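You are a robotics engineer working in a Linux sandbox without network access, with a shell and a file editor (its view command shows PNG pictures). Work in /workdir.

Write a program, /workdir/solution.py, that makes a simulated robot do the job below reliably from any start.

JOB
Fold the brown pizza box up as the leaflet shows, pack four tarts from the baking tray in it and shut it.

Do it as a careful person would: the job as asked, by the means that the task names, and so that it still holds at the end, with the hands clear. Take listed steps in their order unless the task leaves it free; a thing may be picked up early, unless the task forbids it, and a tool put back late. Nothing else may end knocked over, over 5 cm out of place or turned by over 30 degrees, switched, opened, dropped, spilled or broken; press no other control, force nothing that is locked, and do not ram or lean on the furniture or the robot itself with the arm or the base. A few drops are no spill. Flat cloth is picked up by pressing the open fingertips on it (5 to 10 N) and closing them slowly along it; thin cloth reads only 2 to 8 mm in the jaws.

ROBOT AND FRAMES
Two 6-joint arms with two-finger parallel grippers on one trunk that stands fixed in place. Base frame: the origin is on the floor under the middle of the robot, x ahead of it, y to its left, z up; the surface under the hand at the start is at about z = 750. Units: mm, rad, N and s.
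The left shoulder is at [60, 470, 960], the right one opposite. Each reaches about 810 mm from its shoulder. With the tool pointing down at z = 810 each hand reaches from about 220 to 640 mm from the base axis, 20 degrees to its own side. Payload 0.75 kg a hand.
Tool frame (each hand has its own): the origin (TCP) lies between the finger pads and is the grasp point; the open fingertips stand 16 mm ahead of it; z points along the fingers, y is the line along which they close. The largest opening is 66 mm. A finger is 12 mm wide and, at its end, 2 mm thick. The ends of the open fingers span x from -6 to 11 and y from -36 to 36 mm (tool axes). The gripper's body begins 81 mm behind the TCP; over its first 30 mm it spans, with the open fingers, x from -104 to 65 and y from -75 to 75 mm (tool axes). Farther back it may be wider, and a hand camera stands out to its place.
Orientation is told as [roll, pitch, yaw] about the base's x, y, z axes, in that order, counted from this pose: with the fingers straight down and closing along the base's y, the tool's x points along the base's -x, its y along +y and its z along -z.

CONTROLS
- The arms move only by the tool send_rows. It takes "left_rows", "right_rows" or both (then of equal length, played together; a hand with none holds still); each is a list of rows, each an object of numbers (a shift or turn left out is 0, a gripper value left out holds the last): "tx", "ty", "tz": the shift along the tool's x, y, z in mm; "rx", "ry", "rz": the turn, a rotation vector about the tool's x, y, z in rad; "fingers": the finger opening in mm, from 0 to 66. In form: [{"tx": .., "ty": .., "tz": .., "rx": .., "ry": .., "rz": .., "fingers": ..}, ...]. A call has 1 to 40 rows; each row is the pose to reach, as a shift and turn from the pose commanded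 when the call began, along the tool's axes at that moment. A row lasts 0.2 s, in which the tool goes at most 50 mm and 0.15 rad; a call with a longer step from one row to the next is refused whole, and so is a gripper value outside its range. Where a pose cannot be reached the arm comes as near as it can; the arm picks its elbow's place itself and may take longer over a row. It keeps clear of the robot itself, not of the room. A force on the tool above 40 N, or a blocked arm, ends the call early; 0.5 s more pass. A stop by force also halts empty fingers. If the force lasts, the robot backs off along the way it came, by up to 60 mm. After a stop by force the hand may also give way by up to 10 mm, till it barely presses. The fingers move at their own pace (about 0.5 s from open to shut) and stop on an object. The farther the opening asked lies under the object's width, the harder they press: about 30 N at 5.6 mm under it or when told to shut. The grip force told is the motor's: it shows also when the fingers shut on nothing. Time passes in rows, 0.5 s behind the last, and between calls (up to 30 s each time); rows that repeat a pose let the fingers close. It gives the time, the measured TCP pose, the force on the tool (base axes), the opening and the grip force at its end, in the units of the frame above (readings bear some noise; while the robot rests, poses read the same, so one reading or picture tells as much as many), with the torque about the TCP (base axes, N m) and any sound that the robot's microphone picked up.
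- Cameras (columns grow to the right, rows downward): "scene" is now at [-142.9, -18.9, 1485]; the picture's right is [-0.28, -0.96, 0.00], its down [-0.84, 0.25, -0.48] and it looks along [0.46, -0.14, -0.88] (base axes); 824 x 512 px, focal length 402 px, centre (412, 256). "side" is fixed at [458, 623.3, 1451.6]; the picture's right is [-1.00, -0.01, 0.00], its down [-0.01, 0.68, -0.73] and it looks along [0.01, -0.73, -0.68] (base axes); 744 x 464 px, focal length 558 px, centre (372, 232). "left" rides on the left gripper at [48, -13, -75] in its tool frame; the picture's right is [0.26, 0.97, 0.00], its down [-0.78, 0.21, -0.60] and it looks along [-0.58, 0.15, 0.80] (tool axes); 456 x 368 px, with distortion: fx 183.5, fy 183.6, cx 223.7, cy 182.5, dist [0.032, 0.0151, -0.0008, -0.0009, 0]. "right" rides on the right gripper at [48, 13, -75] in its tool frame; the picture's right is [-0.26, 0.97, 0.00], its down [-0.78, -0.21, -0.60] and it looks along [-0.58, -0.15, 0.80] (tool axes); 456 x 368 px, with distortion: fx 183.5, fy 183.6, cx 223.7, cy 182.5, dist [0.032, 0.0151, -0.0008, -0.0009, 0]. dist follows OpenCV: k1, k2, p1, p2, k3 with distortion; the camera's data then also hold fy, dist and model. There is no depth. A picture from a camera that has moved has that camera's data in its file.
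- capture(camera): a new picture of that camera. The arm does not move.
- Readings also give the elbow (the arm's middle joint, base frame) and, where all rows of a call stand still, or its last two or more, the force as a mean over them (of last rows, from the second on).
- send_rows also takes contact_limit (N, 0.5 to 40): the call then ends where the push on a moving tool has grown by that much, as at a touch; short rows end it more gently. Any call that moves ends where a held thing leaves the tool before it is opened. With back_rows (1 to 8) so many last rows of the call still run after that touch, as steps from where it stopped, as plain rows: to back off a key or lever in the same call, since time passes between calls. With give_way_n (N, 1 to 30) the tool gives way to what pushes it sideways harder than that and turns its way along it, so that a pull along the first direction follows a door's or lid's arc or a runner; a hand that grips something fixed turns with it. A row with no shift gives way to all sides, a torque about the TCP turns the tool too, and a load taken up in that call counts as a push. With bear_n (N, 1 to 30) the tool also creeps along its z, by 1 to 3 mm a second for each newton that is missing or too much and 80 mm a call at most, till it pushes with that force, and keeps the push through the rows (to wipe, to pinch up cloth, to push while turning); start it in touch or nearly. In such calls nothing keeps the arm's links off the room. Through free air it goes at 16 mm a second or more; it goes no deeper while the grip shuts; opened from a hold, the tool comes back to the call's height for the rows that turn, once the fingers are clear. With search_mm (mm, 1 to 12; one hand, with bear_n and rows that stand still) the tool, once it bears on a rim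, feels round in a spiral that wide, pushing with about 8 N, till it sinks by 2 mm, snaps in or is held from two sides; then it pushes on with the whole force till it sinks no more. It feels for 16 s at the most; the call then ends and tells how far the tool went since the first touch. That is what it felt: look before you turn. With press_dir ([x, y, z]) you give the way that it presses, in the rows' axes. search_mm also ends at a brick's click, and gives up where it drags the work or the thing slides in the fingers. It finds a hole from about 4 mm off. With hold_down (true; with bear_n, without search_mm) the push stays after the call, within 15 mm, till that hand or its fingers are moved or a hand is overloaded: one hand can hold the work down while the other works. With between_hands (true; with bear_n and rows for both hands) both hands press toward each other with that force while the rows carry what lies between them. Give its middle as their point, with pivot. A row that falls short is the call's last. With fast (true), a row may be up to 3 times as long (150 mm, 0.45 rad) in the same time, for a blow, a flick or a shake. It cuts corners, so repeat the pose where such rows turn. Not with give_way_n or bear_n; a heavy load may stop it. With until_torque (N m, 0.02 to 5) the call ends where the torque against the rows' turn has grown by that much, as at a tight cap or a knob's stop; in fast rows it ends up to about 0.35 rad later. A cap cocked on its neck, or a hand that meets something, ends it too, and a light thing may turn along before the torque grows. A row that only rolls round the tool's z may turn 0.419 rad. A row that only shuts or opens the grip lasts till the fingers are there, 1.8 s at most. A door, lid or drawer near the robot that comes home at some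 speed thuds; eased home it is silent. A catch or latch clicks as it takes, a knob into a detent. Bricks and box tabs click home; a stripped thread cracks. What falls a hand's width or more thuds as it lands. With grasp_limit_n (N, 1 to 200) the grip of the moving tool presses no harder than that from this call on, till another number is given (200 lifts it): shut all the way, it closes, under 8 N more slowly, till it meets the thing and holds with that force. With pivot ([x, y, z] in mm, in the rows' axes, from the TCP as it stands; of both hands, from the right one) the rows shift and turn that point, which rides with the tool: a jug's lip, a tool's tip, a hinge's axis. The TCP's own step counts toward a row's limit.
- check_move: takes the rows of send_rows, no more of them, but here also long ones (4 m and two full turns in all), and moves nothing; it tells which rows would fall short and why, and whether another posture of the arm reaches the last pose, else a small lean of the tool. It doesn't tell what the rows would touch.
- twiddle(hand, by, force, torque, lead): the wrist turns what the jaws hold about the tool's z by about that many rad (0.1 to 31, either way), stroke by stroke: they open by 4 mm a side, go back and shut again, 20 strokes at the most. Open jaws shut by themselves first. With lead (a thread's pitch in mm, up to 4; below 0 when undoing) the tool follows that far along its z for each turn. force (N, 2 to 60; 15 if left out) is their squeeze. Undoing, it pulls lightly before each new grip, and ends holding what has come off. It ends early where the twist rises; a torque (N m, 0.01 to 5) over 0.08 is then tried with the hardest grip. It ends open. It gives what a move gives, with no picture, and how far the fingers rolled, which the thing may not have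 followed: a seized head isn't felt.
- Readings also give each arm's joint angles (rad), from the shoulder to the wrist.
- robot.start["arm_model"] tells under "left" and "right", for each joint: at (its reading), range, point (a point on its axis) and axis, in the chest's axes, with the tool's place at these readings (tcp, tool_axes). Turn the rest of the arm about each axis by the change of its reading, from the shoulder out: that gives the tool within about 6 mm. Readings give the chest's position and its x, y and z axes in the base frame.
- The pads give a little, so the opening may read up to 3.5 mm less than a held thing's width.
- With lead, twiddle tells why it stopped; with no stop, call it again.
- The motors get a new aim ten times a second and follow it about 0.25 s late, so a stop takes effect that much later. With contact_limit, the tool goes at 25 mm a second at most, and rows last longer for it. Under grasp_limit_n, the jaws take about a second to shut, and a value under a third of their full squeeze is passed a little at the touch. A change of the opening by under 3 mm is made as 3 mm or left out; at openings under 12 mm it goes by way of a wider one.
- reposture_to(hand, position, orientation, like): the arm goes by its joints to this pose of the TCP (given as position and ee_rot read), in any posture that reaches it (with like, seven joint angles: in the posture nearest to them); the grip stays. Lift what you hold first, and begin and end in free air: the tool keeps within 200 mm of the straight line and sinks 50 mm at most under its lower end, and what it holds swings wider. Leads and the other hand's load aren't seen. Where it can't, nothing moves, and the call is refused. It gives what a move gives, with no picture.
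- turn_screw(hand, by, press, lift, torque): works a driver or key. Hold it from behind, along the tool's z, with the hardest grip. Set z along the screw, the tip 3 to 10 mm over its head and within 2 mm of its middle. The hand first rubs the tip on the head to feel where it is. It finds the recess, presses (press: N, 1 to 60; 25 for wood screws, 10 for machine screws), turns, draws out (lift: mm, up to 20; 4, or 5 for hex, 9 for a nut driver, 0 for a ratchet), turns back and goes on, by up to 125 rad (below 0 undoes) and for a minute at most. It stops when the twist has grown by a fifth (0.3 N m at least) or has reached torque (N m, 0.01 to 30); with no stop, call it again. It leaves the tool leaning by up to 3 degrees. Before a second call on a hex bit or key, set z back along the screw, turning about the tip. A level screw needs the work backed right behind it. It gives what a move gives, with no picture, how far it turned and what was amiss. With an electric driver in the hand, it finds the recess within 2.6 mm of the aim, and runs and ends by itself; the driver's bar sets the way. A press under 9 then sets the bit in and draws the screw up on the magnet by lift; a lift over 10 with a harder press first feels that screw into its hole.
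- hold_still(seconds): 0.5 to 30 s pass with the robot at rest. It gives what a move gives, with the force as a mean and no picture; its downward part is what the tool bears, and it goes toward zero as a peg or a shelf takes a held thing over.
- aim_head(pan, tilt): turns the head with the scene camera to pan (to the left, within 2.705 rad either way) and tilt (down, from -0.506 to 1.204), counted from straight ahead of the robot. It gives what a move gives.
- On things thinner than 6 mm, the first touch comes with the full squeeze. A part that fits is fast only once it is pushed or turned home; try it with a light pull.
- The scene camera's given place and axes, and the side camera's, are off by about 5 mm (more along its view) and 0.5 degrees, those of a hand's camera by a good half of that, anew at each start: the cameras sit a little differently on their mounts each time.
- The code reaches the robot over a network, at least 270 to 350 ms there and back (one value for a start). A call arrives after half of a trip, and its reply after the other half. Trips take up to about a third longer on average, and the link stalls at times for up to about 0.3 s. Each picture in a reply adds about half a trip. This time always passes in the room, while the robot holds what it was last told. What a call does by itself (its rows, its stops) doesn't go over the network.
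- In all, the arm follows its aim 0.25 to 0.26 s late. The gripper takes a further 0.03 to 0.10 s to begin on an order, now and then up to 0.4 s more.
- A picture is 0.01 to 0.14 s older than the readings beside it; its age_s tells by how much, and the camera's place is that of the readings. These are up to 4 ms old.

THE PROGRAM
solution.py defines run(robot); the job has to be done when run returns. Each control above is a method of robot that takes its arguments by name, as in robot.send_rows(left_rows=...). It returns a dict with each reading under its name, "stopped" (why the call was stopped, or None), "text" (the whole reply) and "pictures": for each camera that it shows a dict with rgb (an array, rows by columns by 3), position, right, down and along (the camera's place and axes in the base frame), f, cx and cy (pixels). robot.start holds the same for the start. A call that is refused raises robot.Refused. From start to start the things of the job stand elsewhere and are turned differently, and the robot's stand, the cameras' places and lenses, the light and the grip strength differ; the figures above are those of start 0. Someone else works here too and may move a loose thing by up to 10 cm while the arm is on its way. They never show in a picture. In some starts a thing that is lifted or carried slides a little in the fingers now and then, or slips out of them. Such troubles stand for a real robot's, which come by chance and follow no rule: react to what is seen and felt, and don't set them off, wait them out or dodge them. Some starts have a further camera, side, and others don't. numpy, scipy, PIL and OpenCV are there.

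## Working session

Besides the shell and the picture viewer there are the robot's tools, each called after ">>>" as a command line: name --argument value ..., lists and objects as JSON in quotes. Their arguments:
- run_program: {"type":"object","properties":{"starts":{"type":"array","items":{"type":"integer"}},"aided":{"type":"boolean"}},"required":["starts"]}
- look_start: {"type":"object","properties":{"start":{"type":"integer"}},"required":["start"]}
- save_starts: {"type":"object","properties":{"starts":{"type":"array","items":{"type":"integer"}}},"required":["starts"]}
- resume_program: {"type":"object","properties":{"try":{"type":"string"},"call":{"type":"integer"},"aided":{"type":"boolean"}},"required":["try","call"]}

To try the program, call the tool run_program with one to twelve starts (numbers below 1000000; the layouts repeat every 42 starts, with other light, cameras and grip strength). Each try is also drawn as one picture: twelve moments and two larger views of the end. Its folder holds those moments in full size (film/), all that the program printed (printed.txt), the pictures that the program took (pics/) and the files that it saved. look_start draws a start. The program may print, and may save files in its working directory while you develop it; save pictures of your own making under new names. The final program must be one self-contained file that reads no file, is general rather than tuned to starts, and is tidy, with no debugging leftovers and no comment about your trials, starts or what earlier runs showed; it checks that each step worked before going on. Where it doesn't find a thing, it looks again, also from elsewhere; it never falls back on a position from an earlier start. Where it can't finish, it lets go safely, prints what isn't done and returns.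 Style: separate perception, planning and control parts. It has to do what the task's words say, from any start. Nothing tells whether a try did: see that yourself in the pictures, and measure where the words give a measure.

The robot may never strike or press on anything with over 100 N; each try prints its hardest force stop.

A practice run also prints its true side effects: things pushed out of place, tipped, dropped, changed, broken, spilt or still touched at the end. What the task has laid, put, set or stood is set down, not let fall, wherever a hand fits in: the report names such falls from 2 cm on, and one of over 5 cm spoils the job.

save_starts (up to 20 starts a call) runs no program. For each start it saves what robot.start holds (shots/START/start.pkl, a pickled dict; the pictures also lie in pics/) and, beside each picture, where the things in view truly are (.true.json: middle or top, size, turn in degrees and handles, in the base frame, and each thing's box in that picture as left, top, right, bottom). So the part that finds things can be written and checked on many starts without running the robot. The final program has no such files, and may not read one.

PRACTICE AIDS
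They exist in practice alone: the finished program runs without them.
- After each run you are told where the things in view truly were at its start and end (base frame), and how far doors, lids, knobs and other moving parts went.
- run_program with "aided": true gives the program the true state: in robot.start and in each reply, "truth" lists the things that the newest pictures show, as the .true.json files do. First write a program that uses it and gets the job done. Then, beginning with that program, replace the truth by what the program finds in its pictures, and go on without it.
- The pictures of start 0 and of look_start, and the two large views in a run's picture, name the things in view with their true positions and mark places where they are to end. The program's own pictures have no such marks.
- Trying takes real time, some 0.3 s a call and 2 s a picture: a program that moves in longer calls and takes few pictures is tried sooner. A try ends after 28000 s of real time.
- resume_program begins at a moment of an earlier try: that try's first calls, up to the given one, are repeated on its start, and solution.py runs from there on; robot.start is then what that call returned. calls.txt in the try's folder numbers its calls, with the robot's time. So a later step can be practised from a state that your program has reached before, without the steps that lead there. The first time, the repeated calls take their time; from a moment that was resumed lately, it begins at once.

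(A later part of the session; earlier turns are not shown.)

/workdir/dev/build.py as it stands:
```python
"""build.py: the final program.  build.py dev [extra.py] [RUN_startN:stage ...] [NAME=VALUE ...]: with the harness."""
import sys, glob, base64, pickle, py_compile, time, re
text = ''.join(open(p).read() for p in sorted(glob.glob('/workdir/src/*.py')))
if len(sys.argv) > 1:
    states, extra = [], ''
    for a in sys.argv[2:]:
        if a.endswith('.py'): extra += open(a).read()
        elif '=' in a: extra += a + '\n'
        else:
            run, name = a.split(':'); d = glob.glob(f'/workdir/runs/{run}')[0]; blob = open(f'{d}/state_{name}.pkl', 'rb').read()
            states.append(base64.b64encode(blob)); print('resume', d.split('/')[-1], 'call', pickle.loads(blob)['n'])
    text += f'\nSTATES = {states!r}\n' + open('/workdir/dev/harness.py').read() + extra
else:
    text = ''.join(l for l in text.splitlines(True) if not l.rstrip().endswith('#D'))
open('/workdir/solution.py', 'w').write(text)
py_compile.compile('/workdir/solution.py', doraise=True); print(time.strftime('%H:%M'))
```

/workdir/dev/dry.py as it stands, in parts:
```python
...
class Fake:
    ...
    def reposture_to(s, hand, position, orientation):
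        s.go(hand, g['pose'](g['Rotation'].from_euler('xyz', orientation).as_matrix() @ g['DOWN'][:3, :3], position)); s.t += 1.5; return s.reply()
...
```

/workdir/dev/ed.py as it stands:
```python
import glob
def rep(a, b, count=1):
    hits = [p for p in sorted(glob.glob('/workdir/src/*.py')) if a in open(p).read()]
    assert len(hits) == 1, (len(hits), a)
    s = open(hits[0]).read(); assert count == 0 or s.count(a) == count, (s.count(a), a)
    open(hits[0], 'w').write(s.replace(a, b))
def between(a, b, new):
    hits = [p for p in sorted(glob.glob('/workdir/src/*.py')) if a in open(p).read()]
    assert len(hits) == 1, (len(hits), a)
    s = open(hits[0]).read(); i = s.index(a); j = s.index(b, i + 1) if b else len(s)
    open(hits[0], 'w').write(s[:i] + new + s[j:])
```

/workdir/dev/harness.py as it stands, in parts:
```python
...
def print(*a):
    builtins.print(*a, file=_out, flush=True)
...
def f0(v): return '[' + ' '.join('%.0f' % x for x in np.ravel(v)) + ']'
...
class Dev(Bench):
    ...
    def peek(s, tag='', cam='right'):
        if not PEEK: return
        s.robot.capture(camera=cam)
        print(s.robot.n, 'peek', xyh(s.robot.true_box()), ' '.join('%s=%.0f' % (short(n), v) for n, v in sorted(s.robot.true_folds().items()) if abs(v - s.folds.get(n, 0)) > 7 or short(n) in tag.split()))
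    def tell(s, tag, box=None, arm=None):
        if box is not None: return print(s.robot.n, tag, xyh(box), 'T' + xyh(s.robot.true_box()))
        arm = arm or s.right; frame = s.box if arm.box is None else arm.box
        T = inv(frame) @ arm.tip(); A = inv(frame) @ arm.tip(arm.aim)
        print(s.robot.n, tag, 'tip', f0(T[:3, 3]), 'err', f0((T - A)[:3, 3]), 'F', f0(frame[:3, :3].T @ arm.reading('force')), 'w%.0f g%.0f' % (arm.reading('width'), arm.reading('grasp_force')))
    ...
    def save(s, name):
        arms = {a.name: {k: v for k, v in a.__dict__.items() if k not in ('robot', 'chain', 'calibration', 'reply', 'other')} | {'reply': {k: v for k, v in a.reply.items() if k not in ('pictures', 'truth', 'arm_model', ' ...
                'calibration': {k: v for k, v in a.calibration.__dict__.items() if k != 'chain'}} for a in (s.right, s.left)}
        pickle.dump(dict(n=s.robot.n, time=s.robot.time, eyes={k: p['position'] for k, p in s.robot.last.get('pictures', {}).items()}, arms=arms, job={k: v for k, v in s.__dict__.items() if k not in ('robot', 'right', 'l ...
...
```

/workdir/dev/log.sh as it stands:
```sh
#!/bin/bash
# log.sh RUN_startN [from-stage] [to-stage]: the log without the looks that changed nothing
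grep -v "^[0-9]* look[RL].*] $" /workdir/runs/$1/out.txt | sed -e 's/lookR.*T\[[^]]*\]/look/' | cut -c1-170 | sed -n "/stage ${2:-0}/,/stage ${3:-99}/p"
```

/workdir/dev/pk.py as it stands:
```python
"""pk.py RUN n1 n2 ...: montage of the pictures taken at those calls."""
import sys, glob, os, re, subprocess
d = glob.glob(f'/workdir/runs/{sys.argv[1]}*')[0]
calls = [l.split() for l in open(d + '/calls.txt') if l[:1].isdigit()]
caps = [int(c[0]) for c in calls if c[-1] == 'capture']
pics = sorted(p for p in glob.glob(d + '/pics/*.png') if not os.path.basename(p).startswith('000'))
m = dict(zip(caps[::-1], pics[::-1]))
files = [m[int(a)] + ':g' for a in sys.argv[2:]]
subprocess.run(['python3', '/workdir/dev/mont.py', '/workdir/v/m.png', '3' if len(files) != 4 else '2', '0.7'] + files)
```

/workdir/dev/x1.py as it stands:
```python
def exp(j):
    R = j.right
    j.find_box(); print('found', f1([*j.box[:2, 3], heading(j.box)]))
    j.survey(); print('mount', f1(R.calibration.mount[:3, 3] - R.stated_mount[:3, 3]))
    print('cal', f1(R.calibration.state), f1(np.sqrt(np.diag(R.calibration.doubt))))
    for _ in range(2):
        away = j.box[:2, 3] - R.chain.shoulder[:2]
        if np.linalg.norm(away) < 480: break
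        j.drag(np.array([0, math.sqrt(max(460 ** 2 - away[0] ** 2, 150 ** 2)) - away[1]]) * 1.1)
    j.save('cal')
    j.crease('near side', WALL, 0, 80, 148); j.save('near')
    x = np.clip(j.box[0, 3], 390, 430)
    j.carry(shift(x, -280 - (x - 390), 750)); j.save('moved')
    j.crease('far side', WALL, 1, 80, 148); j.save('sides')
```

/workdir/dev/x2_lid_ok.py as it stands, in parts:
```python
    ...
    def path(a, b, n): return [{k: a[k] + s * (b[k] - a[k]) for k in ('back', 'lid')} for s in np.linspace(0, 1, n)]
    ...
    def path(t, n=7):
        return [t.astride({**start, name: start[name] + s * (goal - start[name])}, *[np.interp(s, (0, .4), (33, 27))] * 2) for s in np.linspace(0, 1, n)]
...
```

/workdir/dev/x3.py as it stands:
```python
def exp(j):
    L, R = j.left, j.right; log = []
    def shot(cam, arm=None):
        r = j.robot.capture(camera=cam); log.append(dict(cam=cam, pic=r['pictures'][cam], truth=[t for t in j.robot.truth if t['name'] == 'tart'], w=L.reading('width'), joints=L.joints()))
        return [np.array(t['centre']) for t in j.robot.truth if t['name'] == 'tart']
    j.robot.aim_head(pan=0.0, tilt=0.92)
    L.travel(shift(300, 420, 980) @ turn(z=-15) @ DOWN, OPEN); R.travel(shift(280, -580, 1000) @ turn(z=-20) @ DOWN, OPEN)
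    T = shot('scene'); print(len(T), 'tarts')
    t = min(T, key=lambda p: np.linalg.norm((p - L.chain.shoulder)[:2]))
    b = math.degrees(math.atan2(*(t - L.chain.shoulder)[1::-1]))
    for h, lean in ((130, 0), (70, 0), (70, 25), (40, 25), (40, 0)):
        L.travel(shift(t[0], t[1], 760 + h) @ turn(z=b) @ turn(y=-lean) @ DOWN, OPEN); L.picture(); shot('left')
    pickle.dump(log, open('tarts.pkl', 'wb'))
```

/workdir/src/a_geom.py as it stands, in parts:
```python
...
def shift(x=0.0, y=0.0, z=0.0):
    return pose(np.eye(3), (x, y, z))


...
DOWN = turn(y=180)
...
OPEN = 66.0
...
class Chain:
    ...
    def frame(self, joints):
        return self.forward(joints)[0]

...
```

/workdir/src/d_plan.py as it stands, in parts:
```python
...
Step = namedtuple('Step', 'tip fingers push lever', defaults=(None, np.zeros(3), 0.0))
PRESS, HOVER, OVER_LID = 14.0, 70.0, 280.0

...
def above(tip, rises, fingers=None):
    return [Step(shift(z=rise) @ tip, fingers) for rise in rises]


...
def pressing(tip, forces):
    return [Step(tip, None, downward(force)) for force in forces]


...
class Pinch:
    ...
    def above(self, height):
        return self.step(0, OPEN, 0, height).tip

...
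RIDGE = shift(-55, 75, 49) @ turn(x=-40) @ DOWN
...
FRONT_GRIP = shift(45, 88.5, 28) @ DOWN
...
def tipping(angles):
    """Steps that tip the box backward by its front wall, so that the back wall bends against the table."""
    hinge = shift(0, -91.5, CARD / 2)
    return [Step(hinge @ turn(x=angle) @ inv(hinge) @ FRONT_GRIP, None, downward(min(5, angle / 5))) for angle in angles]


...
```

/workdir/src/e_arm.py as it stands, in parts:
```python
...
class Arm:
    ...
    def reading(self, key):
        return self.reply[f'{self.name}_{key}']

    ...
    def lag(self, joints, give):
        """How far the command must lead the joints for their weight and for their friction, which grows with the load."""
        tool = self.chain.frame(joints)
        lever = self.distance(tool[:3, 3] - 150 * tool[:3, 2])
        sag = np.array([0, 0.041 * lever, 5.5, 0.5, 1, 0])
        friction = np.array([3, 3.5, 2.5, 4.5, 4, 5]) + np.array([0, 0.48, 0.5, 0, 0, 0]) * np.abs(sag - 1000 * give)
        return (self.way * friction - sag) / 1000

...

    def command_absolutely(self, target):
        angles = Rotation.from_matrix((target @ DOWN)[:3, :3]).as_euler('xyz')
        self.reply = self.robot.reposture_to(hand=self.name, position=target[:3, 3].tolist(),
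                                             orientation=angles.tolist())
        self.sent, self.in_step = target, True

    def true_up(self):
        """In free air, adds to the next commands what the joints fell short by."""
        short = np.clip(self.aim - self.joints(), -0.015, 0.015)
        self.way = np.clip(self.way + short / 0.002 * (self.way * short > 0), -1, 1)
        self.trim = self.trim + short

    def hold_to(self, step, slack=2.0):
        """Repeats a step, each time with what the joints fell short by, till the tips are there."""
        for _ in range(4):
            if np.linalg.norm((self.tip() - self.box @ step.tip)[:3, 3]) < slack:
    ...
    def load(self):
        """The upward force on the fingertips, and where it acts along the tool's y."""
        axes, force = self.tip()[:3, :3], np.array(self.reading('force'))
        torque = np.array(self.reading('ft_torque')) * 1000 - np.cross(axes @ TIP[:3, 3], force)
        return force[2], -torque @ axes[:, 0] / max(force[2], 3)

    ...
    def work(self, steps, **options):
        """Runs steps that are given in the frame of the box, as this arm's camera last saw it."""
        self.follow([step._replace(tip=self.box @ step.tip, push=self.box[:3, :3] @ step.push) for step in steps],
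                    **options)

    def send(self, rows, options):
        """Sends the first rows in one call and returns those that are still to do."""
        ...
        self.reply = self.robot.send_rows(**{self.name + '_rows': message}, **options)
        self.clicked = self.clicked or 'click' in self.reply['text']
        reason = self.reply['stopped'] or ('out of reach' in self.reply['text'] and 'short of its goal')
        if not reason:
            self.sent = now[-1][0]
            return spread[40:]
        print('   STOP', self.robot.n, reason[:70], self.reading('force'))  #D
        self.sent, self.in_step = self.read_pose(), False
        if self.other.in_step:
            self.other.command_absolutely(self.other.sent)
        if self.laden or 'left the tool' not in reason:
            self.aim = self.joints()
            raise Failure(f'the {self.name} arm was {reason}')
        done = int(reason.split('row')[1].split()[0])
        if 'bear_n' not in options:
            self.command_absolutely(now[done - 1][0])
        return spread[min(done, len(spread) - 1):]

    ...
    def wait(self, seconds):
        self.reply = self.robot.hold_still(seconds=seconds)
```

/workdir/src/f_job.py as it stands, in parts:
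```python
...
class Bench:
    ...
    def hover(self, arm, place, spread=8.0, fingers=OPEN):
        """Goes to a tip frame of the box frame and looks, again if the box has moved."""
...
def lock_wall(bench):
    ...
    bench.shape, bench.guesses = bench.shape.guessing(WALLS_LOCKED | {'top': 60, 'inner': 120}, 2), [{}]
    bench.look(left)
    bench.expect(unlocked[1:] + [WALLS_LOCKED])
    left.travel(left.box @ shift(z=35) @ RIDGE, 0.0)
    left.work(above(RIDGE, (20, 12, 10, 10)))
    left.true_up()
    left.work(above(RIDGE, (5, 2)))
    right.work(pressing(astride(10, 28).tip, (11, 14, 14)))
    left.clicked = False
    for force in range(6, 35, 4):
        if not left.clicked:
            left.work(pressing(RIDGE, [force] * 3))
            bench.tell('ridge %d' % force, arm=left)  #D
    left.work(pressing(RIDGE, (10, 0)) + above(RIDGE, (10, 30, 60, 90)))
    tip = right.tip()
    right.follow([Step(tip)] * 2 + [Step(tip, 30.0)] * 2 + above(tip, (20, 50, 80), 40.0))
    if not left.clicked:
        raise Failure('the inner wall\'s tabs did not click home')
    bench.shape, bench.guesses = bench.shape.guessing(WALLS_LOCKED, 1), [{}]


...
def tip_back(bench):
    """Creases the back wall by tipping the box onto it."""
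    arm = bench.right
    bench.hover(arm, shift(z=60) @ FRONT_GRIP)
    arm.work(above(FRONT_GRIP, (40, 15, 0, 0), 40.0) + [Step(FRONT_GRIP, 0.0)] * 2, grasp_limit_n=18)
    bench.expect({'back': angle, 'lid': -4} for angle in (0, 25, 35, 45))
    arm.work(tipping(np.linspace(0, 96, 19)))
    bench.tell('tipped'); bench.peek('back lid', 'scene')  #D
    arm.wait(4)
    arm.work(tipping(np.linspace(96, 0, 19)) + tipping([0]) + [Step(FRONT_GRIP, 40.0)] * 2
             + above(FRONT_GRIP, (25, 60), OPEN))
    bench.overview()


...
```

```bash
cd /workdir && ls runs | tail -8; ls runs/065_start6 | head -30; dev/log.sh 065_start6 | awk 'length<260' | sed -n '/stage 4\|STAGE 4/,$p' | head -120
```

```text
064_start0
064_start10
064_start14
064_start6
065_start0
065_start1
065_start10
065_start6
calls.txt
film
film.png
log.pkl
out.txt
pics
printed.txt
solution.py
state_0.pkl
state_1.pkl
state_2.pkl
state_3.pkl
state_4.pkl
state_5.pkl
state_6.pkl
state_7.pkl
state_8.pkl
state_end.pkl
== stage 4 rolling the front wall over call 499 t1138
503 look top=29(8) inner=73(92)
509 lookL 207/3 s4 [351 -244 -4] z-0 T[367 -242 0] top=29(8) inner=74(92)
511 lookL 228/28 s2 [359 -241 -2] z-0 T[367 -242 0] top=28(8) inner=75(92)
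513 lookL 203/5 s1 [361 -241 -1] z-0 T[367 -242 0] top=27(8) inner=76(92)
515 lookL 263/9 s1 [362 -242 0] z0 T[367 -242 0] top=27(8) inner=76(92)
517 look top=26(8) inner=76(92)
523 lookL 221/17 s1 [363 -243 0] z-1 T[367 -242 0] top=26(8) inner=76(92)
525 raised tip [-58 66 53] err [0 0 -0] F [-3 10 1] w66 g0
526 peek [367 -242 0] ffe=89 front=88 inner=92 nfe=89 top=8
528 turning tip [-59 77 34] err [-1 -1 2] F [2 -6 6] w38 g3
528 turned tip [-59 77 34] err [-1 -1 2] F [2 -6 6] w38 g3
529 peek [367 -243 1] ffe=89 front=88 inner=108 nfe=89 top=8
530 turning tip [-59 79 25] err [-1 -1 2] F [4 -9 9] w33 g6
530 turned tip [-59 79 25] err [-1 -1 2] F [4 -9 9] w33 g6
531 peek [367 -243 1] ffe=90 front=90 inner=119 nfe=90 top=18
532 hooked tip [-59 81 23] err [-1 0 -1] F [-0 -4 9] w26 g6
533 peek [367 -243 1] ffe=90 front=90 inner=123 nfe=90 top=24
   STOP 534 stopped in row 1 (left hand): the held thing left the tool; the comman [-1.0, -1.0, 7.2]
537 unpinned tip [-59 82 22] err [-1 1 -2] F [2 -4 13] w22 g22
538 peek [366 -236 0] ffe=90 front=90 inner=126 nfe=90 top=32
541 astride tip [49 82 19] err [-7 4 -11] F [3 3 -2] w36 g0
542 peek [364 -236 0] ffe=90 front=90 inner=127 nfe=90 top=32
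   STOP 543 stopped in row 5 (left hand): the held thing left the tool; the comman [1.7, 1.8, 0.6]
543 TROUBLE it found no way there; nothing moved _answer:53 < call:67 < call:1944 < command_absolutely:1089 < lock_wall:1561 < roll_front:1845
544 peek [359 -238 -2] front=91 inner=124 top=49
553 scan 0.82 [381 -233 -4] T[374 -240 -3]
555 look front=56(?) top=38(?) inner=79(91)
559 lookL 230/7 s0 [371 -241 -3] z-0 T[374 -240 -3] top=39(25) inner=79(91)
561 lookL 244/11 s1 [370 -239 -3] z-0 T[374 -240 -3] top=36(25) inner=81(91)
563 lookL 202/3 s0 [371 -240 -3] z-0 T[374 -240 -3] top=35(25) inner=82(91)
565 lookL 260/13 s1 [371 -240 -2] z0 T[374 -240 -3] top=34(25) inner=82(91)
567 look top=34(25) inner=83(91)
571 lookL 214/22 s1 [372 -240 -2] z-1 T[374 -240 -3] top=33(25) inner=83(91)
574 raised tip [-57 66 56] err [1 -0 2] F [-3 9 -0] w66 g1
575 peek [374 -240 -3] ffe=89 front=88 inner=88 nfe=89 top=24
577 turning tip [-58 81 22] err [-0 2 -6] F [2 -3 3] w36 g1
581 turned tip [-60 79 28] err [-2 0 -0] F [3 -5 -1] w36 g0
582 peek [375 -242 -2] ffe=89 front=86 inner=102 nfe=89 top=29
583 turning tip [-61 82 23] err [-3 2 -1] F [-0 -2 -0] w33 g1
587 turned tip [-57 79 28] err [1 -2 4] F [-2 2 2] w31 g1
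588 peek [375 -242 -2] ffe=89 front=88 inner=106 nfe=89 top=29
589 hooked tip [-57 81 26] err [1 1 2] F [-2 3 3] w25 g1
590 peek [375 -242 -2] ffe=90 front=89 inner=118 nfe=90 top=30
591 unpinned tip [-57 81 26] err [1 1 2] F [-2 3 3] w25 g1
592 peek [374 -242 -2] ffe=90 front=89 inner=117 nfe=90 top=30
595 astride tip [47 81 17] err [-9 3 -13] F [5 3 -1] w37 g0
596 peek [376 -239 -1] ffe=90 front=90 inner=119 nfe=90 top=32
597 squeezed tip [48 87 19] err [-7 -1 -9] F [-0 -1 -0] w12 g13
598 peek [376 -240 -3] ffe=90 front=91 inner=124 nfe=90 top=51
600 pinched tip [46 92 19] err [-10 4 -9] F [0 1 0] w9 g8
601 peek [373 -238 -3] ffe=90 front=91 inner=120 nfe=90 top=59
607 ridge 6 tip [-56 75 46] err [-1 -0 -3] F [2 -2 5] w0 g26
608 ridge 10 tip [-56 75 46] err [-1 0 -3] F [3 -4 8] w0 g25
609 ridge 14 tip [-56 76 46] err [-1 1 -3] F [3 -6 15] w0 g25
610 ridge 18 tip [-56 76 46] err [-1 1 -3] F [2 -4 21] w0 g26
611 ridge 22 tip [-56 76 46] err [-1 1 -3] F [4 -9 28] w0 g26
612 ridge 26 tip [-56 78 45] err [-1 3 -4] F [2 -4 33] w0 g26
   TEXT 613 heard: click, click
613 ridge 30 tip [-57 79 44] err [-2 4 -5] F [1 -4 37] w0 g25
== stage 5 raising the back wall call 618 t1337
622 tipped tip [46 -140 182] err [1 -3 4] F [-6 -2 16] w10 g20
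623 peek [364 -355 -4] back=89
628 look back=38(34) lid=-5(-1)
== stage 6 folding the lid call 628 t1367
630 lookL 215/2 s0 [366 -235 -4] z-0 T[368 -237 -4] front=89(53) top=82(38) inner=98(80)
632 lookL 228/3 s1 [365 -235 -4] z-0 T[368 -237 -4] front=90(53) top=82(38) inner=98(80)
634 held tip [-86 31 35] err [1 -2 5] F [-3 3 2] w2 g33
636 look front=89(53) top=82(38) inner=98(80)
639 look front=89(52) top=82(38) inner=98(80)
641 bent tip [0 -31 165] err [0 -1 1] F [-2 -1 1] w2 g16
642 peek [369 -237 -4] front=52 inner=80 lid=80 top=38
646 look front=89(52) top=82(38) inner=98(80) back=46(41) lid=40(44)
649 look front=89(52) top=82(38) inner=98(80)
652 twisted tip [69 -113 177] err [0 -0 -0] F [5 2 1] w2 g20
653 peek [369 -238 -4] fw=118 flap=0 front=52 inner=80 lid=44 top=38
658 look front=89(52) top=82(38) inner=98(80) fw=71(?)
661 look front=89(51) top=82(38) inner=98(80)
664 twisted tip [59 -127 179] err [1 -3 1] F [3 1 0] w2 g21
665 peek [369 -237 -3] fw=150 flap=-11 front=51 inner=80 lid=46 top=38
670 look front=89(51) top=82(38) inner=98(80) fw=89(?)
673 look front=89(51) top=82(38) inner=98(80)
676 twisted tip [-59 -136 177] err [-1 -1 -1] F [-3 -2 -0] w2 g21
677 peek [369 -239 -4] fw=88 flap=-12 front=51 inner=80 lid=44 nw=150 top=38
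682 look front=89(51) top=82(38) inner=98(80) nw=90(?)
685 look front=89(51) top=82(38) inner=98(80)
688 twisted tip [-0 -166 197] err [-0 2 -1] F [-3 -1 -0] w2 g21
689 peek [370 -239 -4] fw=88 flap=96 front=51 inner=80 lid=36 nw=88 top=38
694 look front=89(51) top=82(38) inner=98(80) flap=51(55)
== stage 7 packing the tarts call 697 t1561
700 look top=82(38) inner=98(80)
701 packed [0.4, 0.39, 0.35, 0.34, 0.4, 0.19] T [-80 286 14] [12 211 14] [3 295 14] [-71 203 14]
705 tart right [314 -34] [314.2 -34.3] T[312 -34 764] [0.34, 0.34, 0.49, 0.47, 0.38, 0.16]
707 tart right [314 -34] [314.3 -33.9] T[312 -34 764] [0.49, 0.47, 0.36, 0.21]
710 gripped tip [-70 203 8] err [0 -1 -2] F [0 2 3] w45 g9
716 look top=82(38) inner=98(80)
717 packed [-32 -26] [0.41, 0.29, 0.16] T [-34 -25 13] [11 212 14] [2 296 14] [-81 287 14]
721 tart right [398 -32] [398.5 -31.8] T[396 -31 764] [0.35, 0.34, 0.17, 0.49, 0.48, 0.45]
723 tart right [398 -32] [398.1 -31.5] T[396 -31 764] [0.48, 0.44, 0.28]
726 gripped tip [13 213 7] err [0 0 -3] F [0 -0 0] w44 g9
732 look top=82(38) inner=98(80)
733 packed [-32 -26] [30 -28] [0.29, 0.25, 0.15] T [-34 -25 13] [29 -26 13] [2 296 14] [-81 287 14]
737 tart right [310 50] [311.4 50.0] T[309 50 764] [0.4, 0.35, 0.15, 0.5, 0.22]
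739 tart right [312 50] [311.8 50.6] T[309 50 764] [0.49]
742 gripped tip [-80 290 10] err [-1 1 0] F [-1 -4 2] w45 g2
748 look top=82(38) inner=98(80)
749 packed [-32 -27] [30 -29] [31 27] [0.29, 0.25, 0.23] T [-34 -25 13] [29 -26 13] [31 29 13] [9 291 14]
753 tart left [390 54] [389.4 53.9] T[393 53 764] [0.35, 0.16, 0.42]
755 tart left [388 54] [388.6 53.8] T[393 53 764] [0.41]
758 gripped tip [8 281 13] err [1 -4 2] F [-1 2 1] w44 g3
766 tart right [316 -30] [316.0 -29.4] T[313 -29 764] [0.49]
768 tart right [316 -30] [315.8 -29.4] T[313 -29 764] [0.5]
771 gripped tip [-66 202 6] err [-0 -2 -3] F [-1 -2 2] w42 g12
777 look inner=98(80)
778 packed [-33 -28] [29 -29] [-29 28] [29 27] [0.28, 0.25, 0.24, 0.22] T [-33 -25 13] [30 -27 13] [31 28 13] [-28 30 13]
== stage 8 shutting the box call 778 t1705
780 searched [371 -209 -6] T[366 -230 -4]
780 lookL 65/50 s1 [365 -213 -7] z0 T[366 -230 -4] front=87(46) top=82(38) inner=98(80)
785 searched [377 -251 -6] T[368 -251 -3]
785 look front=87(27) top=82(40) inner=98(80) nfe=90(79) ffe=90(82)
```

```bash
cd /workdir && python3 - <<'E'
import pickle
for r in ('065_start6','065_start0'):
    L=pickle.load(open(f'runs/{r}/log.pkl','rb'))['looks']
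    for l in L:
        if 595<l['n']<640: print(r,l['n'],l['arm'],{k:round(v) for k,v in l['truth'].items() if k in('front','top','inner','back','near front ear','far front ear')})
E
dev/log.sh 065_start0 4 6 | tail -50
```

```text
065_start6 602 left {'far front ear': 90, 'inner': 120, 'front': 91, 'top': 59, 'near front ear': 90, 'back': -1}
065_start6 618 right {'back': 0, 'top': 79, 'inner': 100}
065_start6 620 right {'top': 79, 'far front ear': 90, 'inner': 100, 'front': 90, 'near front ear': 90}
065_start6 628 right {'back': 34}
065_start6 630 left {'near front ear': 85, 'inner': 80, 'top': 38, 'front': 53, 'far front ear': 85}
065_start6 632 left {'near front ear': 85, 'inner': 80, 'top': 38, 'front': 53, 'far front ear': 85, 'back': 34}
065_start6 636 right {'near front ear': 87, 'inner': 80, 'front': 53, 'top': 38, 'far front ear': 85, 'back': 34}
065_start6 639 right {'near front ear': 87, 'inner': 80, 'front': 52, 'top': 38, 'far front ear': 85, 'back': 34}
065_start0 599 left {'far front ear': 90, 'inner': 120, 'front': 90, 'top': 58, 'near front ear': 90, 'back': -1}
065_start0 614 right {'back': 0, 'top': 80, 'inner': 99}
065_start0 616 right {'top': 80, 'far front ear': 90, 'inner': 99, 'front': 90, 'near front ear': 90, 'back': 0}
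065_start0 624 right {'back': 33}
065_start0 626 left {'near front ear': 85, 'inner': 79, 'top': 38, 'front': 55, 'far front ear': 85}
065_start0 628 left {'near front ear': 85, 'inner': 79, 'top': 38, 'front': 55, 'far front ear': 85, 'back': 33}
065_start0 632 right {'near front ear': 87, 'inner': 81, 'front': 54, 'top': 38, 'far front ear': 86, 'back': 33}
065_start0 635 right {'near front ear': 87, 'inner': 81, 'front': 54, 'top': 38, 'far front ear': 86, 'back': 33}
529 turned tip [-57 81 22] err [1 1 -2] F [2 -5 7] w34 g5
530 peek [379 -197 -2] ffe=89 front=89 inner=110 nfe=89 top=38
531 hooked tip [-58 81 21] err [0 1 -3] F [1 -3 7] w27 g4
532 peek [379 -197 -2] ffe=90 front=89 inner=113 nfe=90 top=44
533 unpinned tip [-58 81 21] err [0 1 -3] F [1 -3 7] w27 g4
534 peek [377 -193 -2] ffe=90 front=90 inner=118 nfe=90 top=43
   STOP 536 stopped in row 2 (left hand): the held thing left the tool; the comman [-1.0, -0.5, -0.5]
537 TROUBLE it found no way there; nothing moved _answer:53 < call:67 < call:1944 < command_absolutely:1089 < lock_wall:1556 < roll_front:1845
538 peek [376 -190 -2] front=90 inner=121
546 scan 0.82 [386 -181 -4] T[374 -176 -3]
548 look inner=79(87)
552 look top=37(26) inner=79(87)
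556 look inner=79(87) ns=88(84)
558 lookL 218/11 s1 [372 -193 0] z0 T[369 -196 0] top=37(26) inner=79(87)
560 lookL 216/18 s1 [373 -193 0] z-0 T[369 -196 0] top=37(26) inner=79(87)
562 lookL 189/13 s2 [372 -193 0] z0 T[369 -196 0] top=36(26) inner=80(87)
564 lookL 241/14 s1 [372 -193 0] z1 T[369 -196 0] top=35(26) inner=79(87)
566 look top=36(26) inner=79(87)
571 lookL 175/9 s3 [373 -193 0] z-1 T[369 -195 0] top=36(26) inner=79(87)
573 raised tip [-59 66 54] err [-1 -0 1] F [-2 9 0] w66 g0
574 peek [370 -195 0] ffe=89 front=86 inner=83 nfe=89 top=25
   STOP 576 stopped in row 7 (left hand): the held thing left the tool; the comman [1.2, -0.7, 0.2]
579 turning tip [-61 81 23] err [-3 2 -6] F [0 -0 3] w35 g1
582 turned tip [-60 78 27] err [-2 -0 -2] F [1 -2 1] w35 g0
583 peek [370 -196 1] ffe=89 front=88 inner=104 nfe=89 top=33
584 turning tip [-60 81 22] err [-2 1 -2] F [-1 -1 3] w33 g2
584 turned tip [-60 81 22] err [-2 1 -2] F [-1 -1 3] w33 g2
585 peek [370 -196 1] ffe=90 front=89 inner=116 nfe=90 top=34
586 hooked tip [-60 80 23] err [-2 -0 -1] F [0 -3 3] w26 g3
587 peek [370 -196 1] ffe=90 front=89 inner=116 nfe=90 top=36
588 unpinned tip [-60 80 23] err [-2 -0 -1] F [0 -3 3] w26 g3
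589 peek [370 -194 0] ffe=90 front=90 inner=118 nfe=90 top=35
592 astride tip [48 80 19] err [-8 2 -11] F [3 4 -2] w35 g0
593 peek [370 -192 0] ffe=90 front=90 inner=119 nfe=90 top=37
594 squeezed tip [49 92 23] err [-7 4 -5] F [1 -0 0] w10 g16
595 peek [370 -192 0] ffe=90 front=91 inner=123 nfe=90 top=54
597 pinched tip [48 91 20] err [-8 3 -8] F [-0 0 0] w9 g8
598 peek [369 -193 0] ffe=90 front=90 inner=120 nfe=90 top=58
604 ridge 6 tip [-57 75 49] err [-2 0 0] F [-1 -0 9] w0 g20
605 ridge 10 tip [-57 75 49] err [-2 0 0] F [1 -3 13] w0 g20
606 ridge 14 tip [-57 75 49] err [-2 0 0] F [2 -3 17] w0 g21
607 ridge 18 tip [-56 76 49] err [-2 1 0] F [1 -2 26] w0 g21
608 ridge 22 tip [-56 76 49] err [-1 1 -0] F [0 -4 31] w0 g21
   TEXT 609 heard: click, click
609 ridge 26 tip [-57 77 47] err [-2 2 -2] F [4 -7 36] w0 g21
== stage 5 raising the back wall call 614 t1358
618 tipped tip [45 -139 183] err [0 -2 5] F [-6 -2 16] w10 g18
619 peek [370 -314 0] back=87
624 look back=38(33) lid=-6(-0)
== stage 6 folding the lid call 624 t1388
```

```bash
cd /workdir && grep -n "capture" runs/065_start6/calls.txt | sed -n '/^6[0-3]/p' | head -30; sed -n 600,635p runs/065_start6/calls.txt; cat runs/065_start6/printed.txt | tail -30
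```

```text
61:61 123.3 s capture
63:63 128.1 s capture
601:601 1306.5 s capture
602:602 1307.1 s capture
618:618 1337.0 s capture
620:620 1341.3 s capture
623:623 1350.3 s capture
628:628 1367.8 s capture
630:630 1372.7 s capture
632:632 1374.8 s capture
636:636 1380.6 s capture
639:639 1387.9 s capture
600 1306.2 s send_rows
601 1306.5 s capture
602 1307.1 s capture
603 1308.8 s send_rows
604 1310.6 s send_rows
605 1311.8 s send_rows
606 1313.3 s send_rows
607 1314.7 s send_rows
608 1316.2 s send_rows
609 1317.6 s send_rows
610 1319.1 s send_rows
611 1320.5 s send_rows
612 1321.9 s send_rows
613 1323.9 s send_rows
614 1326.2 s send_rows
615 1328.6 s send_rows
616 1332.9 s send_rows
617 1336.6 s send_rows
618 1337.0 s capture
619 1340.9 s send_rows
620 1341.3 s capture
621 1345.2 s send_rows
622 1349.9 s send_rows
623 1350.3 s capture
624 1355.4 s hold_still
625 1361.6 s send_rows
626 1363.7 s send_rows
627 1367.4 s send_rows
628 1367.8 s capture
629 1372.3 s send_rows
630 1372.7 s capture
631 1374.4 s send_rows
632 1374.8 s capture
633 1376.5 s send_rows
634 1379.0 s send_rows
635 1380.3 s send_rows
```

```bash
cd /workdir && python3 dev/pk.py 065_start6 618 620 623 628 630 632; grep -n "tip_back\|def tipping" -A12 runs/05[0-9]*_start0/solution.py | grep -v "^--" | tail -5; grep -n "FRONT_GRIP\|def tip" dev/x2_lid_ok.py dev/x1.py dev/x2.py dev/x3.py dev/x4.py | head -20
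```

```text
runs/058_start0/solution.py-1807-    repeat(lambda: stand_lid(bench), lambda: bench.angle('back', 'lid') > 68, 'the lid does not stand')
runs/058_start0/solution.py-1808-    for name, least in LEAST_REST.items():
runs/058_start0/solution.py-1809-        repeat(lambda: twist_tab(bench, name), lambda: bench.angle(name) > least, f'the {name} does not stay in', 4)
runs/058_start0/solution.py-1810-    bench.let_go(bench.left)
runs/058_start0/solution.py-1811-    bench.park(bench.left)
dev/x2_lid_ok.py:15:def tip_back(j):
dev/x2_lid_ok.py:17:    j.hover(shift(z=60) @ FRONT_GRIP)
dev/x2_lid_ok.py:18:    arm.follow([Step(j.box @ shift(z=r) @ FRONT_GRIP, 40.0) for r in (40, 15, 0, 0)] + [Step(j.box @ FRONT_GRIP, 0.0)] * 2, grasp_limit_n=18)
dev/x2_lid_ok.py:20:    def arc(angles): return [Step(j.box @ tipped(a) @ FRONT_GRIP, None, downward(min(5, a / 5))) for a in angles]
dev/x2_lid_ok.py:23:    arm.follow(arc(np.linspace(96, 0, 19)) + arc([0]) + [Step(j.box @ FRONT_GRIP, 40.0)] * 2 + [Step(j.box @ shift(z=r) @ FRONT_GRIP, OPEN) for r in (25, 60)])
dev/x2.py:15:def tip_back(j):
dev/x2.py:17:    j.hover(shift(z=60) @ FRONT_GRIP)
dev/x2.py:18:    arm.follow([Step(j.box @ shift(z=r) @ FRONT_GRIP, 40.0) for r in (40, 15, 0, 0)] + [Step(j.box @ FRONT_GRIP, 0.0)] * 2, grasp_limit_n=18)
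dev/x2.py:20:    def arc(angles): return [Step(j.box @ tipped(a) @ FRONT_GRIP, None, downward(min(5, a / 5))) for a in angles]
dev/x2.py:23:    arm.follow(arc(np.linspace(96, 0, 19)) + arc([0]) + [Step(j.box @ FRONT_GRIP, 40.0)] * 2 + [Step(j.box @ shift(z=r) @ FRONT_GRIP, OPEN) for r in (25, 60)])
```

View /workdir/v/m.png

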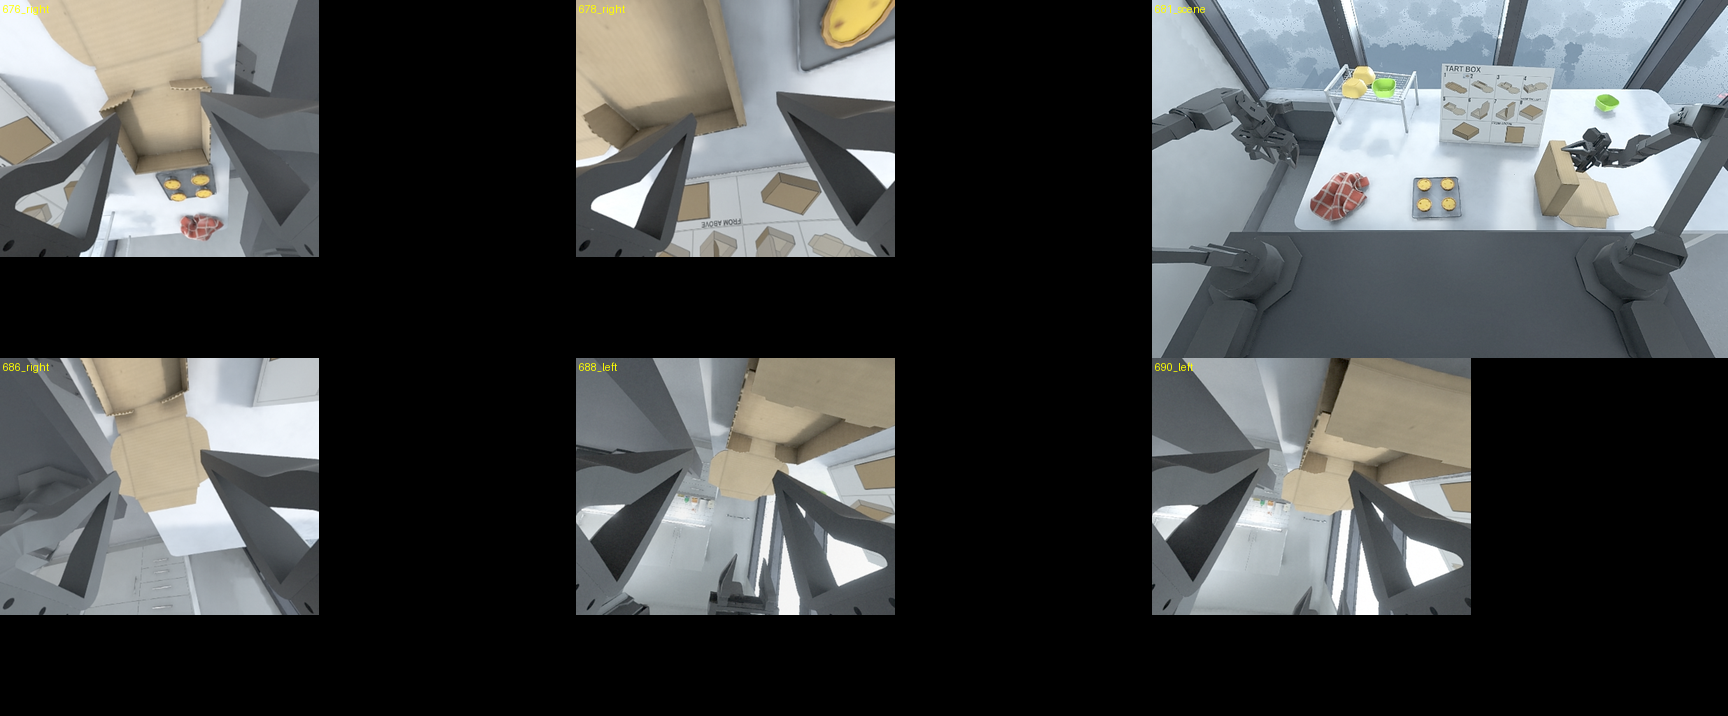

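```bash
cd /workdir && python3 - <<'E'
from PIL import Image
import glob
a=Image.open('runs/065_start6/pics/681_scene.png').crop((520,170,720,340)).resize((800,680),Image.LANCZOS)
fs=sorted(glob.glob('runs/065_start0/pics/*scene.png')); print(fs[-12:])
a.save('v/m.png')
E
grep -n "heard" runs/065_start6/out.txt runs/065_start0/out.txt; ls runs/065_start6/film; grep -l "tipped" runs/*/out.txt | head -20
```

```text
['runs/065_start0/pics/548_scene.png', 'runs/065_start0/pics/559_scene.png', 'runs/065_start0/pics/563_scene.png', 'runs/065_start0/pics/595_scene.png', 'runs/065_start0/pics/603_scene.png', 'runs/065_start0/pics/607_scene.png', 'runs/065_start0/pics/677_scene.png', 'runs/065_start0/pics/758_scene.png', 'runs/065_start0/pics/787_scene.png', 'runs/065_start0/pics/816_scene.png', 'runs/065_start0/pics/845_scene.png', 'runs/065_start0/pics/915_scene.png']
runs/065_start6/out.txt:259:   TEXT 613 heard: click, click
runs/065_start0/out.txt:272:   TEXT 609 heard: click, click
00_0s.png
01_49s.png
02_130s.png
03_208s.png
04_333s.png
05_650s.png
06_801s.png
07_1106s.png
08_1230s.png
09_1425s.png
10_1746s.png
11_1797s.png
runs/041_start0/out.txt
runs/042_start0/out.txt
runs/065_start0/out.txt
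runs/065_start6/out.txt
```

View /workdir/v/m.png

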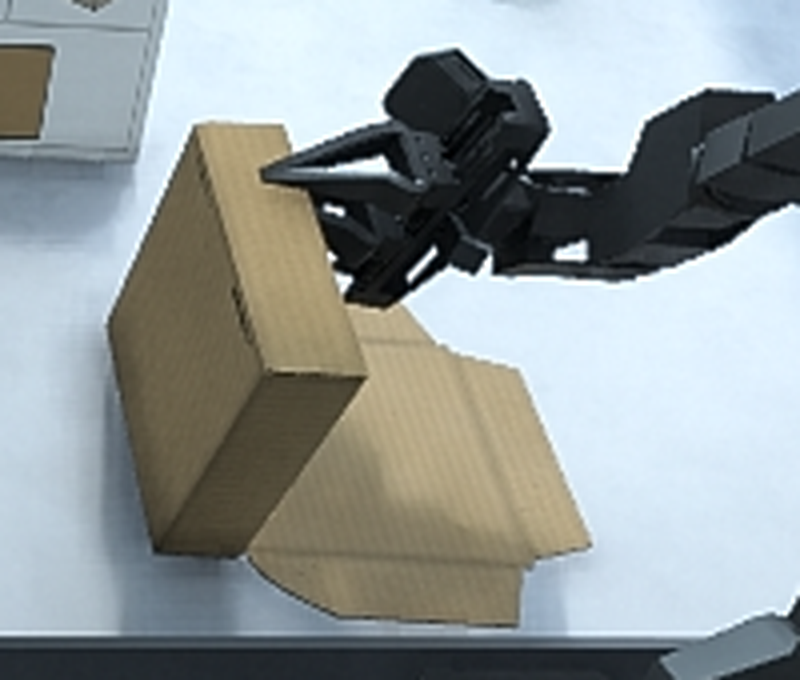

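```bash
cd /workdir && for r in 041 042; do echo == $r; grep -n -B6 -A8 "tipped" runs/${r}_start0/out.txt | cut -c1-200; done; sed -n 1,30p dev/x2_lid_ok.py; grep -h "click" runs/*/out.txt | head -20; grep -l "click" runs/*/out.txt
```

```text
== 041
1-409 look 69/5 box [393.0 -209.5 750.1 -0.9] T[385.0 -204.0 -1.0] top=87(82) nfe=84(90)
2-410 gripped t824 tip [44.0 88.6 26.9] err [-1.0 0.1 -1.1] rot [0.0 0.1 -0.2] F [-1.9 -0.1 3.4] w 8.7 g 19.4
3:411 tipped t829 tip [45.6 -117.3 185.0] err [0.6 0.8 3.6] rot [-0.0 -0.0 -0.2] F [-3.5 0.1 12.6] w 9.6 g 19.7
4-412 peek back lid flap fw nw front top inner [385.0 -310.0 0.0] back=82 fbe=89 front=90 inner=99 lid=-0 nbe=89 nfe=90 top=82
5-413 peek back lid flap fw nw [385.0 -310.0 0.0] back=82 fbe=89 inner=99 lid=-0 nbe=89 nfe=90 top=82
6-   STOP stopped in row 6 (right hand): the force on the tool passed its limit at 40 N (the reading [5.2, 4.2, 1.3]
7-FAILURE the right arm was stopped in row 6 (right hand): the force on the tool passed its limit at 40 N (the readings are from after the stop) (hand on the other arm); the commanded pose is now the 
8-saved end 417
9-real 25 s
== 042
1-410 look 60/10 box [393.1 -209.7 750.4 -0.8] T[385.0 -204.0 -1.0] top=87(82) nfe=84(90)
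2-411 gripped t827 tip [43.1 90.0 27.4] err [-1.9 1.5 -0.6] rot [0.3 -0.0 -0.3] F [-0.3 -0.6 2.8] w 8.7 g 19.6
3:412 tipped t832 tip [45.0 -140.5 183.5] err [0.0 -3.8 5.8] rot [0.3 -0.0 -0.2] F [-5.9 -3.0 16.9] w 9.6 g 19.3
4-413 peek back lid flap fw nw front top inner [386.0 -322.0 0.0] back=89 fbe=90 front=90 inner=99 lid=-0 nbe=90 nfe=90 top=82
5-414 peek back lid flap fw nw [386.0 -322.0 0.0] back=89 fbe=90 inner=99 lid=-0 nbe=90 nfe=90 top=82
6-419 look 177/14 box [394.4 -207.0 750.3 -1.1] T[383.0 -203.0 -1.0] top=86(76) inner=95(103) back=36(?) nfe=83(90)
7-420 peek back lid flap fw nw [383.0 -203.0 -1.0] lid=-1
8:saved tipped 420
9-422 look 262/14 box [387.3 -202.7 750.1 -0.6] T[383.0 -203.0 -1.0] 
10-424 look 259/1 box [387.1 -203.1 750.0 -0.6] T[383.0 -203.0 -1.0] 
11-426 held t862 tip [-86.6 33.7 30.1] err [-0.1 0.7 0.1] rot [-0.0 -0.1 -0.2] F [-1.1 1.2 1.4] w 1.8 g 29.9
12-427 peek back lid flap fw nw ns [383.0 -203.0 -1.0] back=33 ns=89 nw=0
13-428 look 162/13 box [393.5 -208.0 750.2 -1.1] T[383.0 -203.0 -1.0] 
14-429 peek back lid flap fw nw [383.0 -203.0 -1.0] back=33 nw=0
15-saved hold 429
16-432 look 238/22 box [391.4 -207.5 751.7 -0.9] T[383.0 -203.0 0.0] 
HIGH_VIEW = shift(10, -115, 280) @ turn(z=-90) @ DOWN
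N = 'back lid flap fw nw'
def over(j, place, fingers=OPEN, height=280):
    arm = j.right; goal = j.box @ place; now = arm.tip(arm.aim); top = TABLE + height
    if not arm.in_step: arm.settle()
    def raised(f):
        f = shift(z=max(top - f[2, 3], 0)) @ f; upright = shift(*f[:3, 3]) @ turn(z=heading(f @ DOWN)) @ DOWN
        return next((g for g in (blend(f, upright, s) for s in (0, .3, .6, 1)) if arm.room([g]) > 0.1), upright)
    for f in (raised(now), raised(goal), goal):
        if np.abs(untwist(inv(arm.tip(arm.aim)) @ f)).max() > 3: arm.travel(f, fingers)
def high(j, guesses=({},), spread=6):
    over(j, HIGH_VIEW); j.look(guesses, spread=spread, spread_turn=spread / 3); j.peek(N)
def best(j, name, frames):
    return max((Tuck(name, f) for f in (0, 1)), key=lambda t: min(j.right.room([j.box @ x for x in frames(t)]), 0.6))
def tip_back(j):
    arm = j.right
    j.hover(shift(z=60) @ FRONT_GRIP)
    arm.follow([Step(j.box @ shift(z=r) @ FRONT_GRIP, 40.0) for r in (40, 15, 0, 0)] + [Step(j.box @ FRONT_GRIP, 0.0)] * 2, grasp_limit_n=18)
    j.tell('gripped')
    def arc(angles): return [Step(j.box @ tipped(a) @ FRONT_GRIP, None, downward(min(5, a / 5))) for a in angles]
    arm.follow(arc(np.linspace(0, 96, 19))); j.tell('tipped'); j.peek(N + ' front top inner'); j.peek(N, 'scene')
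    arm.wait(4)
    arm.follow(arc(np.linspace(96, 0, 19)) + arc([0]) + [Step(j.box @ FRONT_GRIP, 40.0)] * 2 + [Step(j.box @ shift(z=r) @ FRONT_GRIP, OPEN) for r in (25, 60)])
    j.shape = j.shape.guessing({'lid': -4}, 3)
    high(j, [{'back': a} for a in (25, 35, 45)], 12)
def hold(j):
    arm = j.left; right_box, shape = j.box, j.shape
    arm.travel(j.box @ shift(0, 40, 70) @ SIDE_GRIP @ shift(z=-40), OPEN); j.look(arm=arm, spread=12)
    arm.travel(j.box @ SIDE_GRIP @ shift(z=-60), OPEN); j.look(arm=arm, spread=0)
    arm.follow([Step(j.box @ SIDE_GRIP @ shift(z=-d), 36.0) for d in (45, 30, 30)]); arm.true_up()
   HEARD 390 heard: click, click
   HEARD 397 heard: click, click
   TEXT 609 heard: click, click
   TEXT 613 heard: click, click
runs/034_start0/out.txt
runs/035_start0/out.txt
runs/065_start0/out.txt
runs/065_start6/out.txt
```

```bash
cd /workdir && grep -h -o "the held thing left the tool.*" runs/0[3-6]*/out.txt | cut -c1-300 | sort | uniq -c | sort -rn | head -5; python3 - <<'E'
import sys; sys.path.insert(0,'dev')
from ed import *
between('''    def command_absolutely(self, target):''','''    def true_up(self):''','''    def command_absolutely(self, target):
        """Beside the other hand this may be refused; then rows lead there from the command that the pose suggests."""
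        angles = Rotation.from_matrix((target @ DOWN)[:3, :3]).as_euler('xyz')
        try:
            self.reply = self.robot.reposture_to(hand=self.name, position=target[:3, 3].tolist(),
                                                 orientation=angles.tolist())
            self.sent, self.in_step = target, True
        except self.robot.Refused:
            joints = self.joints()
            give = self.give(joints, -np.array(self.reading('force')))
            self.sent, self.in_step = self.chain.frame(joints + self.lag(joints, give) + give), False
            print('   REFUSED', self.name, f0((target - self.sent)[:3, 3]))  #D
            self.send([(target, None)], {})

''')
rep('''        if self.other.in_step:
            self.other.command_absolutely(self.other.sent)
''','''        if self.other.sent is not None:
            self.other.reply = self.reply
            self.other.command_absolutely(self.other.sent)
''')
E
cat > dev/x6.py <<'E'
_exp = exp
def exp(bench):
    if bench.stage != 5: return _exp(bench)
    arm = bench.right; N = 'front top inner back'
    def show(tag): bench.tell(tag); bench.peek(N); bench.peek(N, 'scene')
    bench.hover(arm, shift(z=60) @ FRONT_GRIP)
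    arm.work(above(FRONT_GRIP, (40, 15, 0, 0), 40.0) + [Step(FRONT_GRIP, 0.0)] * 2, grasp_limit_n=18)
    show('gripped')
    way = (0, 15, 30, 50, 75, 96, 75, 50, 30, 15, 0)
    for a, b in zip(way, way[1:]):
        arm.work(tipping(np.linspace(a, b, 5)[1:])); show('at %d' % b)
        if b == 96: arm.wait(4)
    arm.work([Step(FRONT_GRIP, 40.0)] * 2); show('opened')
    arm.work(above(FRONT_GRIP, (25, 60), OPEN)); show('lifted')
E
sed -n '/def send/,/def route/p' src/e_arm.py | tail -20
```

```text
      1 the held thing left the tool; the commanded pose is now the [1.3, 0.0, 1.0]
      1 the held thing left the tool; the commanded pose is now the [1.3, -0.6, 1.2]
      1 the held thing left the tool; the commanded pose is now the [0.9, -1.3, 0.7]
      1 the held thing left the tool; the commanded pose is now the [-0.3, -0.9, 0.4]
      1 the held thing left the tool; the commanded pose is now the  [3.1, -4.2, 4.3]
        self.reply = self.robot.send_rows(**{self.name + '_rows': message}, **options)
        self.clicked = self.clicked or 'click' in self.reply['text']
        reason = self.reply['stopped'] or ('out of reach' in self.reply['text'] and 'short of its goal')
        if not reason:
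            self.sent = now[-1][0]
            return spread[40:]
        print('   STOP', self.robot.n, reason[:70], self.reading('force'))  #D
        self.sent, self.in_step = self.read_pose(), False
        if self.other.sent is not None:
            self.other.reply = self.reply
            self.other.command_absolutely(self.other.sent)
        if self.laden or 'left the tool' not in reason:
            self.aim = self.joints()
            raise Failure(f'the {self.name} arm was {reason}')
        done = int(reason.split('row')[1].split()[0])
        if 'bear_n' not in options:
            self.command_absolutely(now[done - 1][0])
        return spread[min(done, len(spread) - 1):]

    def route(self, tip, fingers=None):
```

```bash
cd /workdir && python3 - <<'E'
import sys; sys.path.insert(0,'dev')
from ed import *
between('''    left.clicked = False
    for force in range(6, 35, 4):''','''    left.work(pressing(RIDGE, (10, 0))''','''    left.clicked, force = False, 6.0
    for _ in range(16):
        left.work(pressing(RIDGE, [force] * 4))
        bench.tell('ridge %d' % force, arm=left)  #D
        if left.clicked:
            break
        force += np.clip(0.5 * (HARDEST_PRESS - left.load()[0]), 0, 5)
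    bench.peek('front top inner')  #D
    left.wait(8)
    bench.peek('front top inner')  #D
''')
rep('''PRESS, HOVER, OVER_LID = 14.0, 70.0, 280.0''','''PRESS, HARDEST_PRESS, HOVER, OVER_LID = 14.0, 37.0, 70.0, 280.0''')
rep('''    bench.tell('tipped'); bench.peek('back lid', 'scene')  #D''','''    bench.tell('tipped'); bench.peek('back lid front top inner')  #D''')
E
python3 dev/build.py dev dev/x6.py 065_start6:5 065_start0:4 LAST=4 MAX_TROUBLES=2 && python3 dev/dry.py 0 | tail -3;  python3 dev/build.py dev dev/x6.py 065_start6:5 065_start0:4 LAST=4 MAX_TROUBLES=2
```

```text
resume 065_start6 call 618
resume 065_start0 call 442
02:09
0 sim time 127
resume 065_start6 call 618
resume 065_start0 call 442
02:09
```

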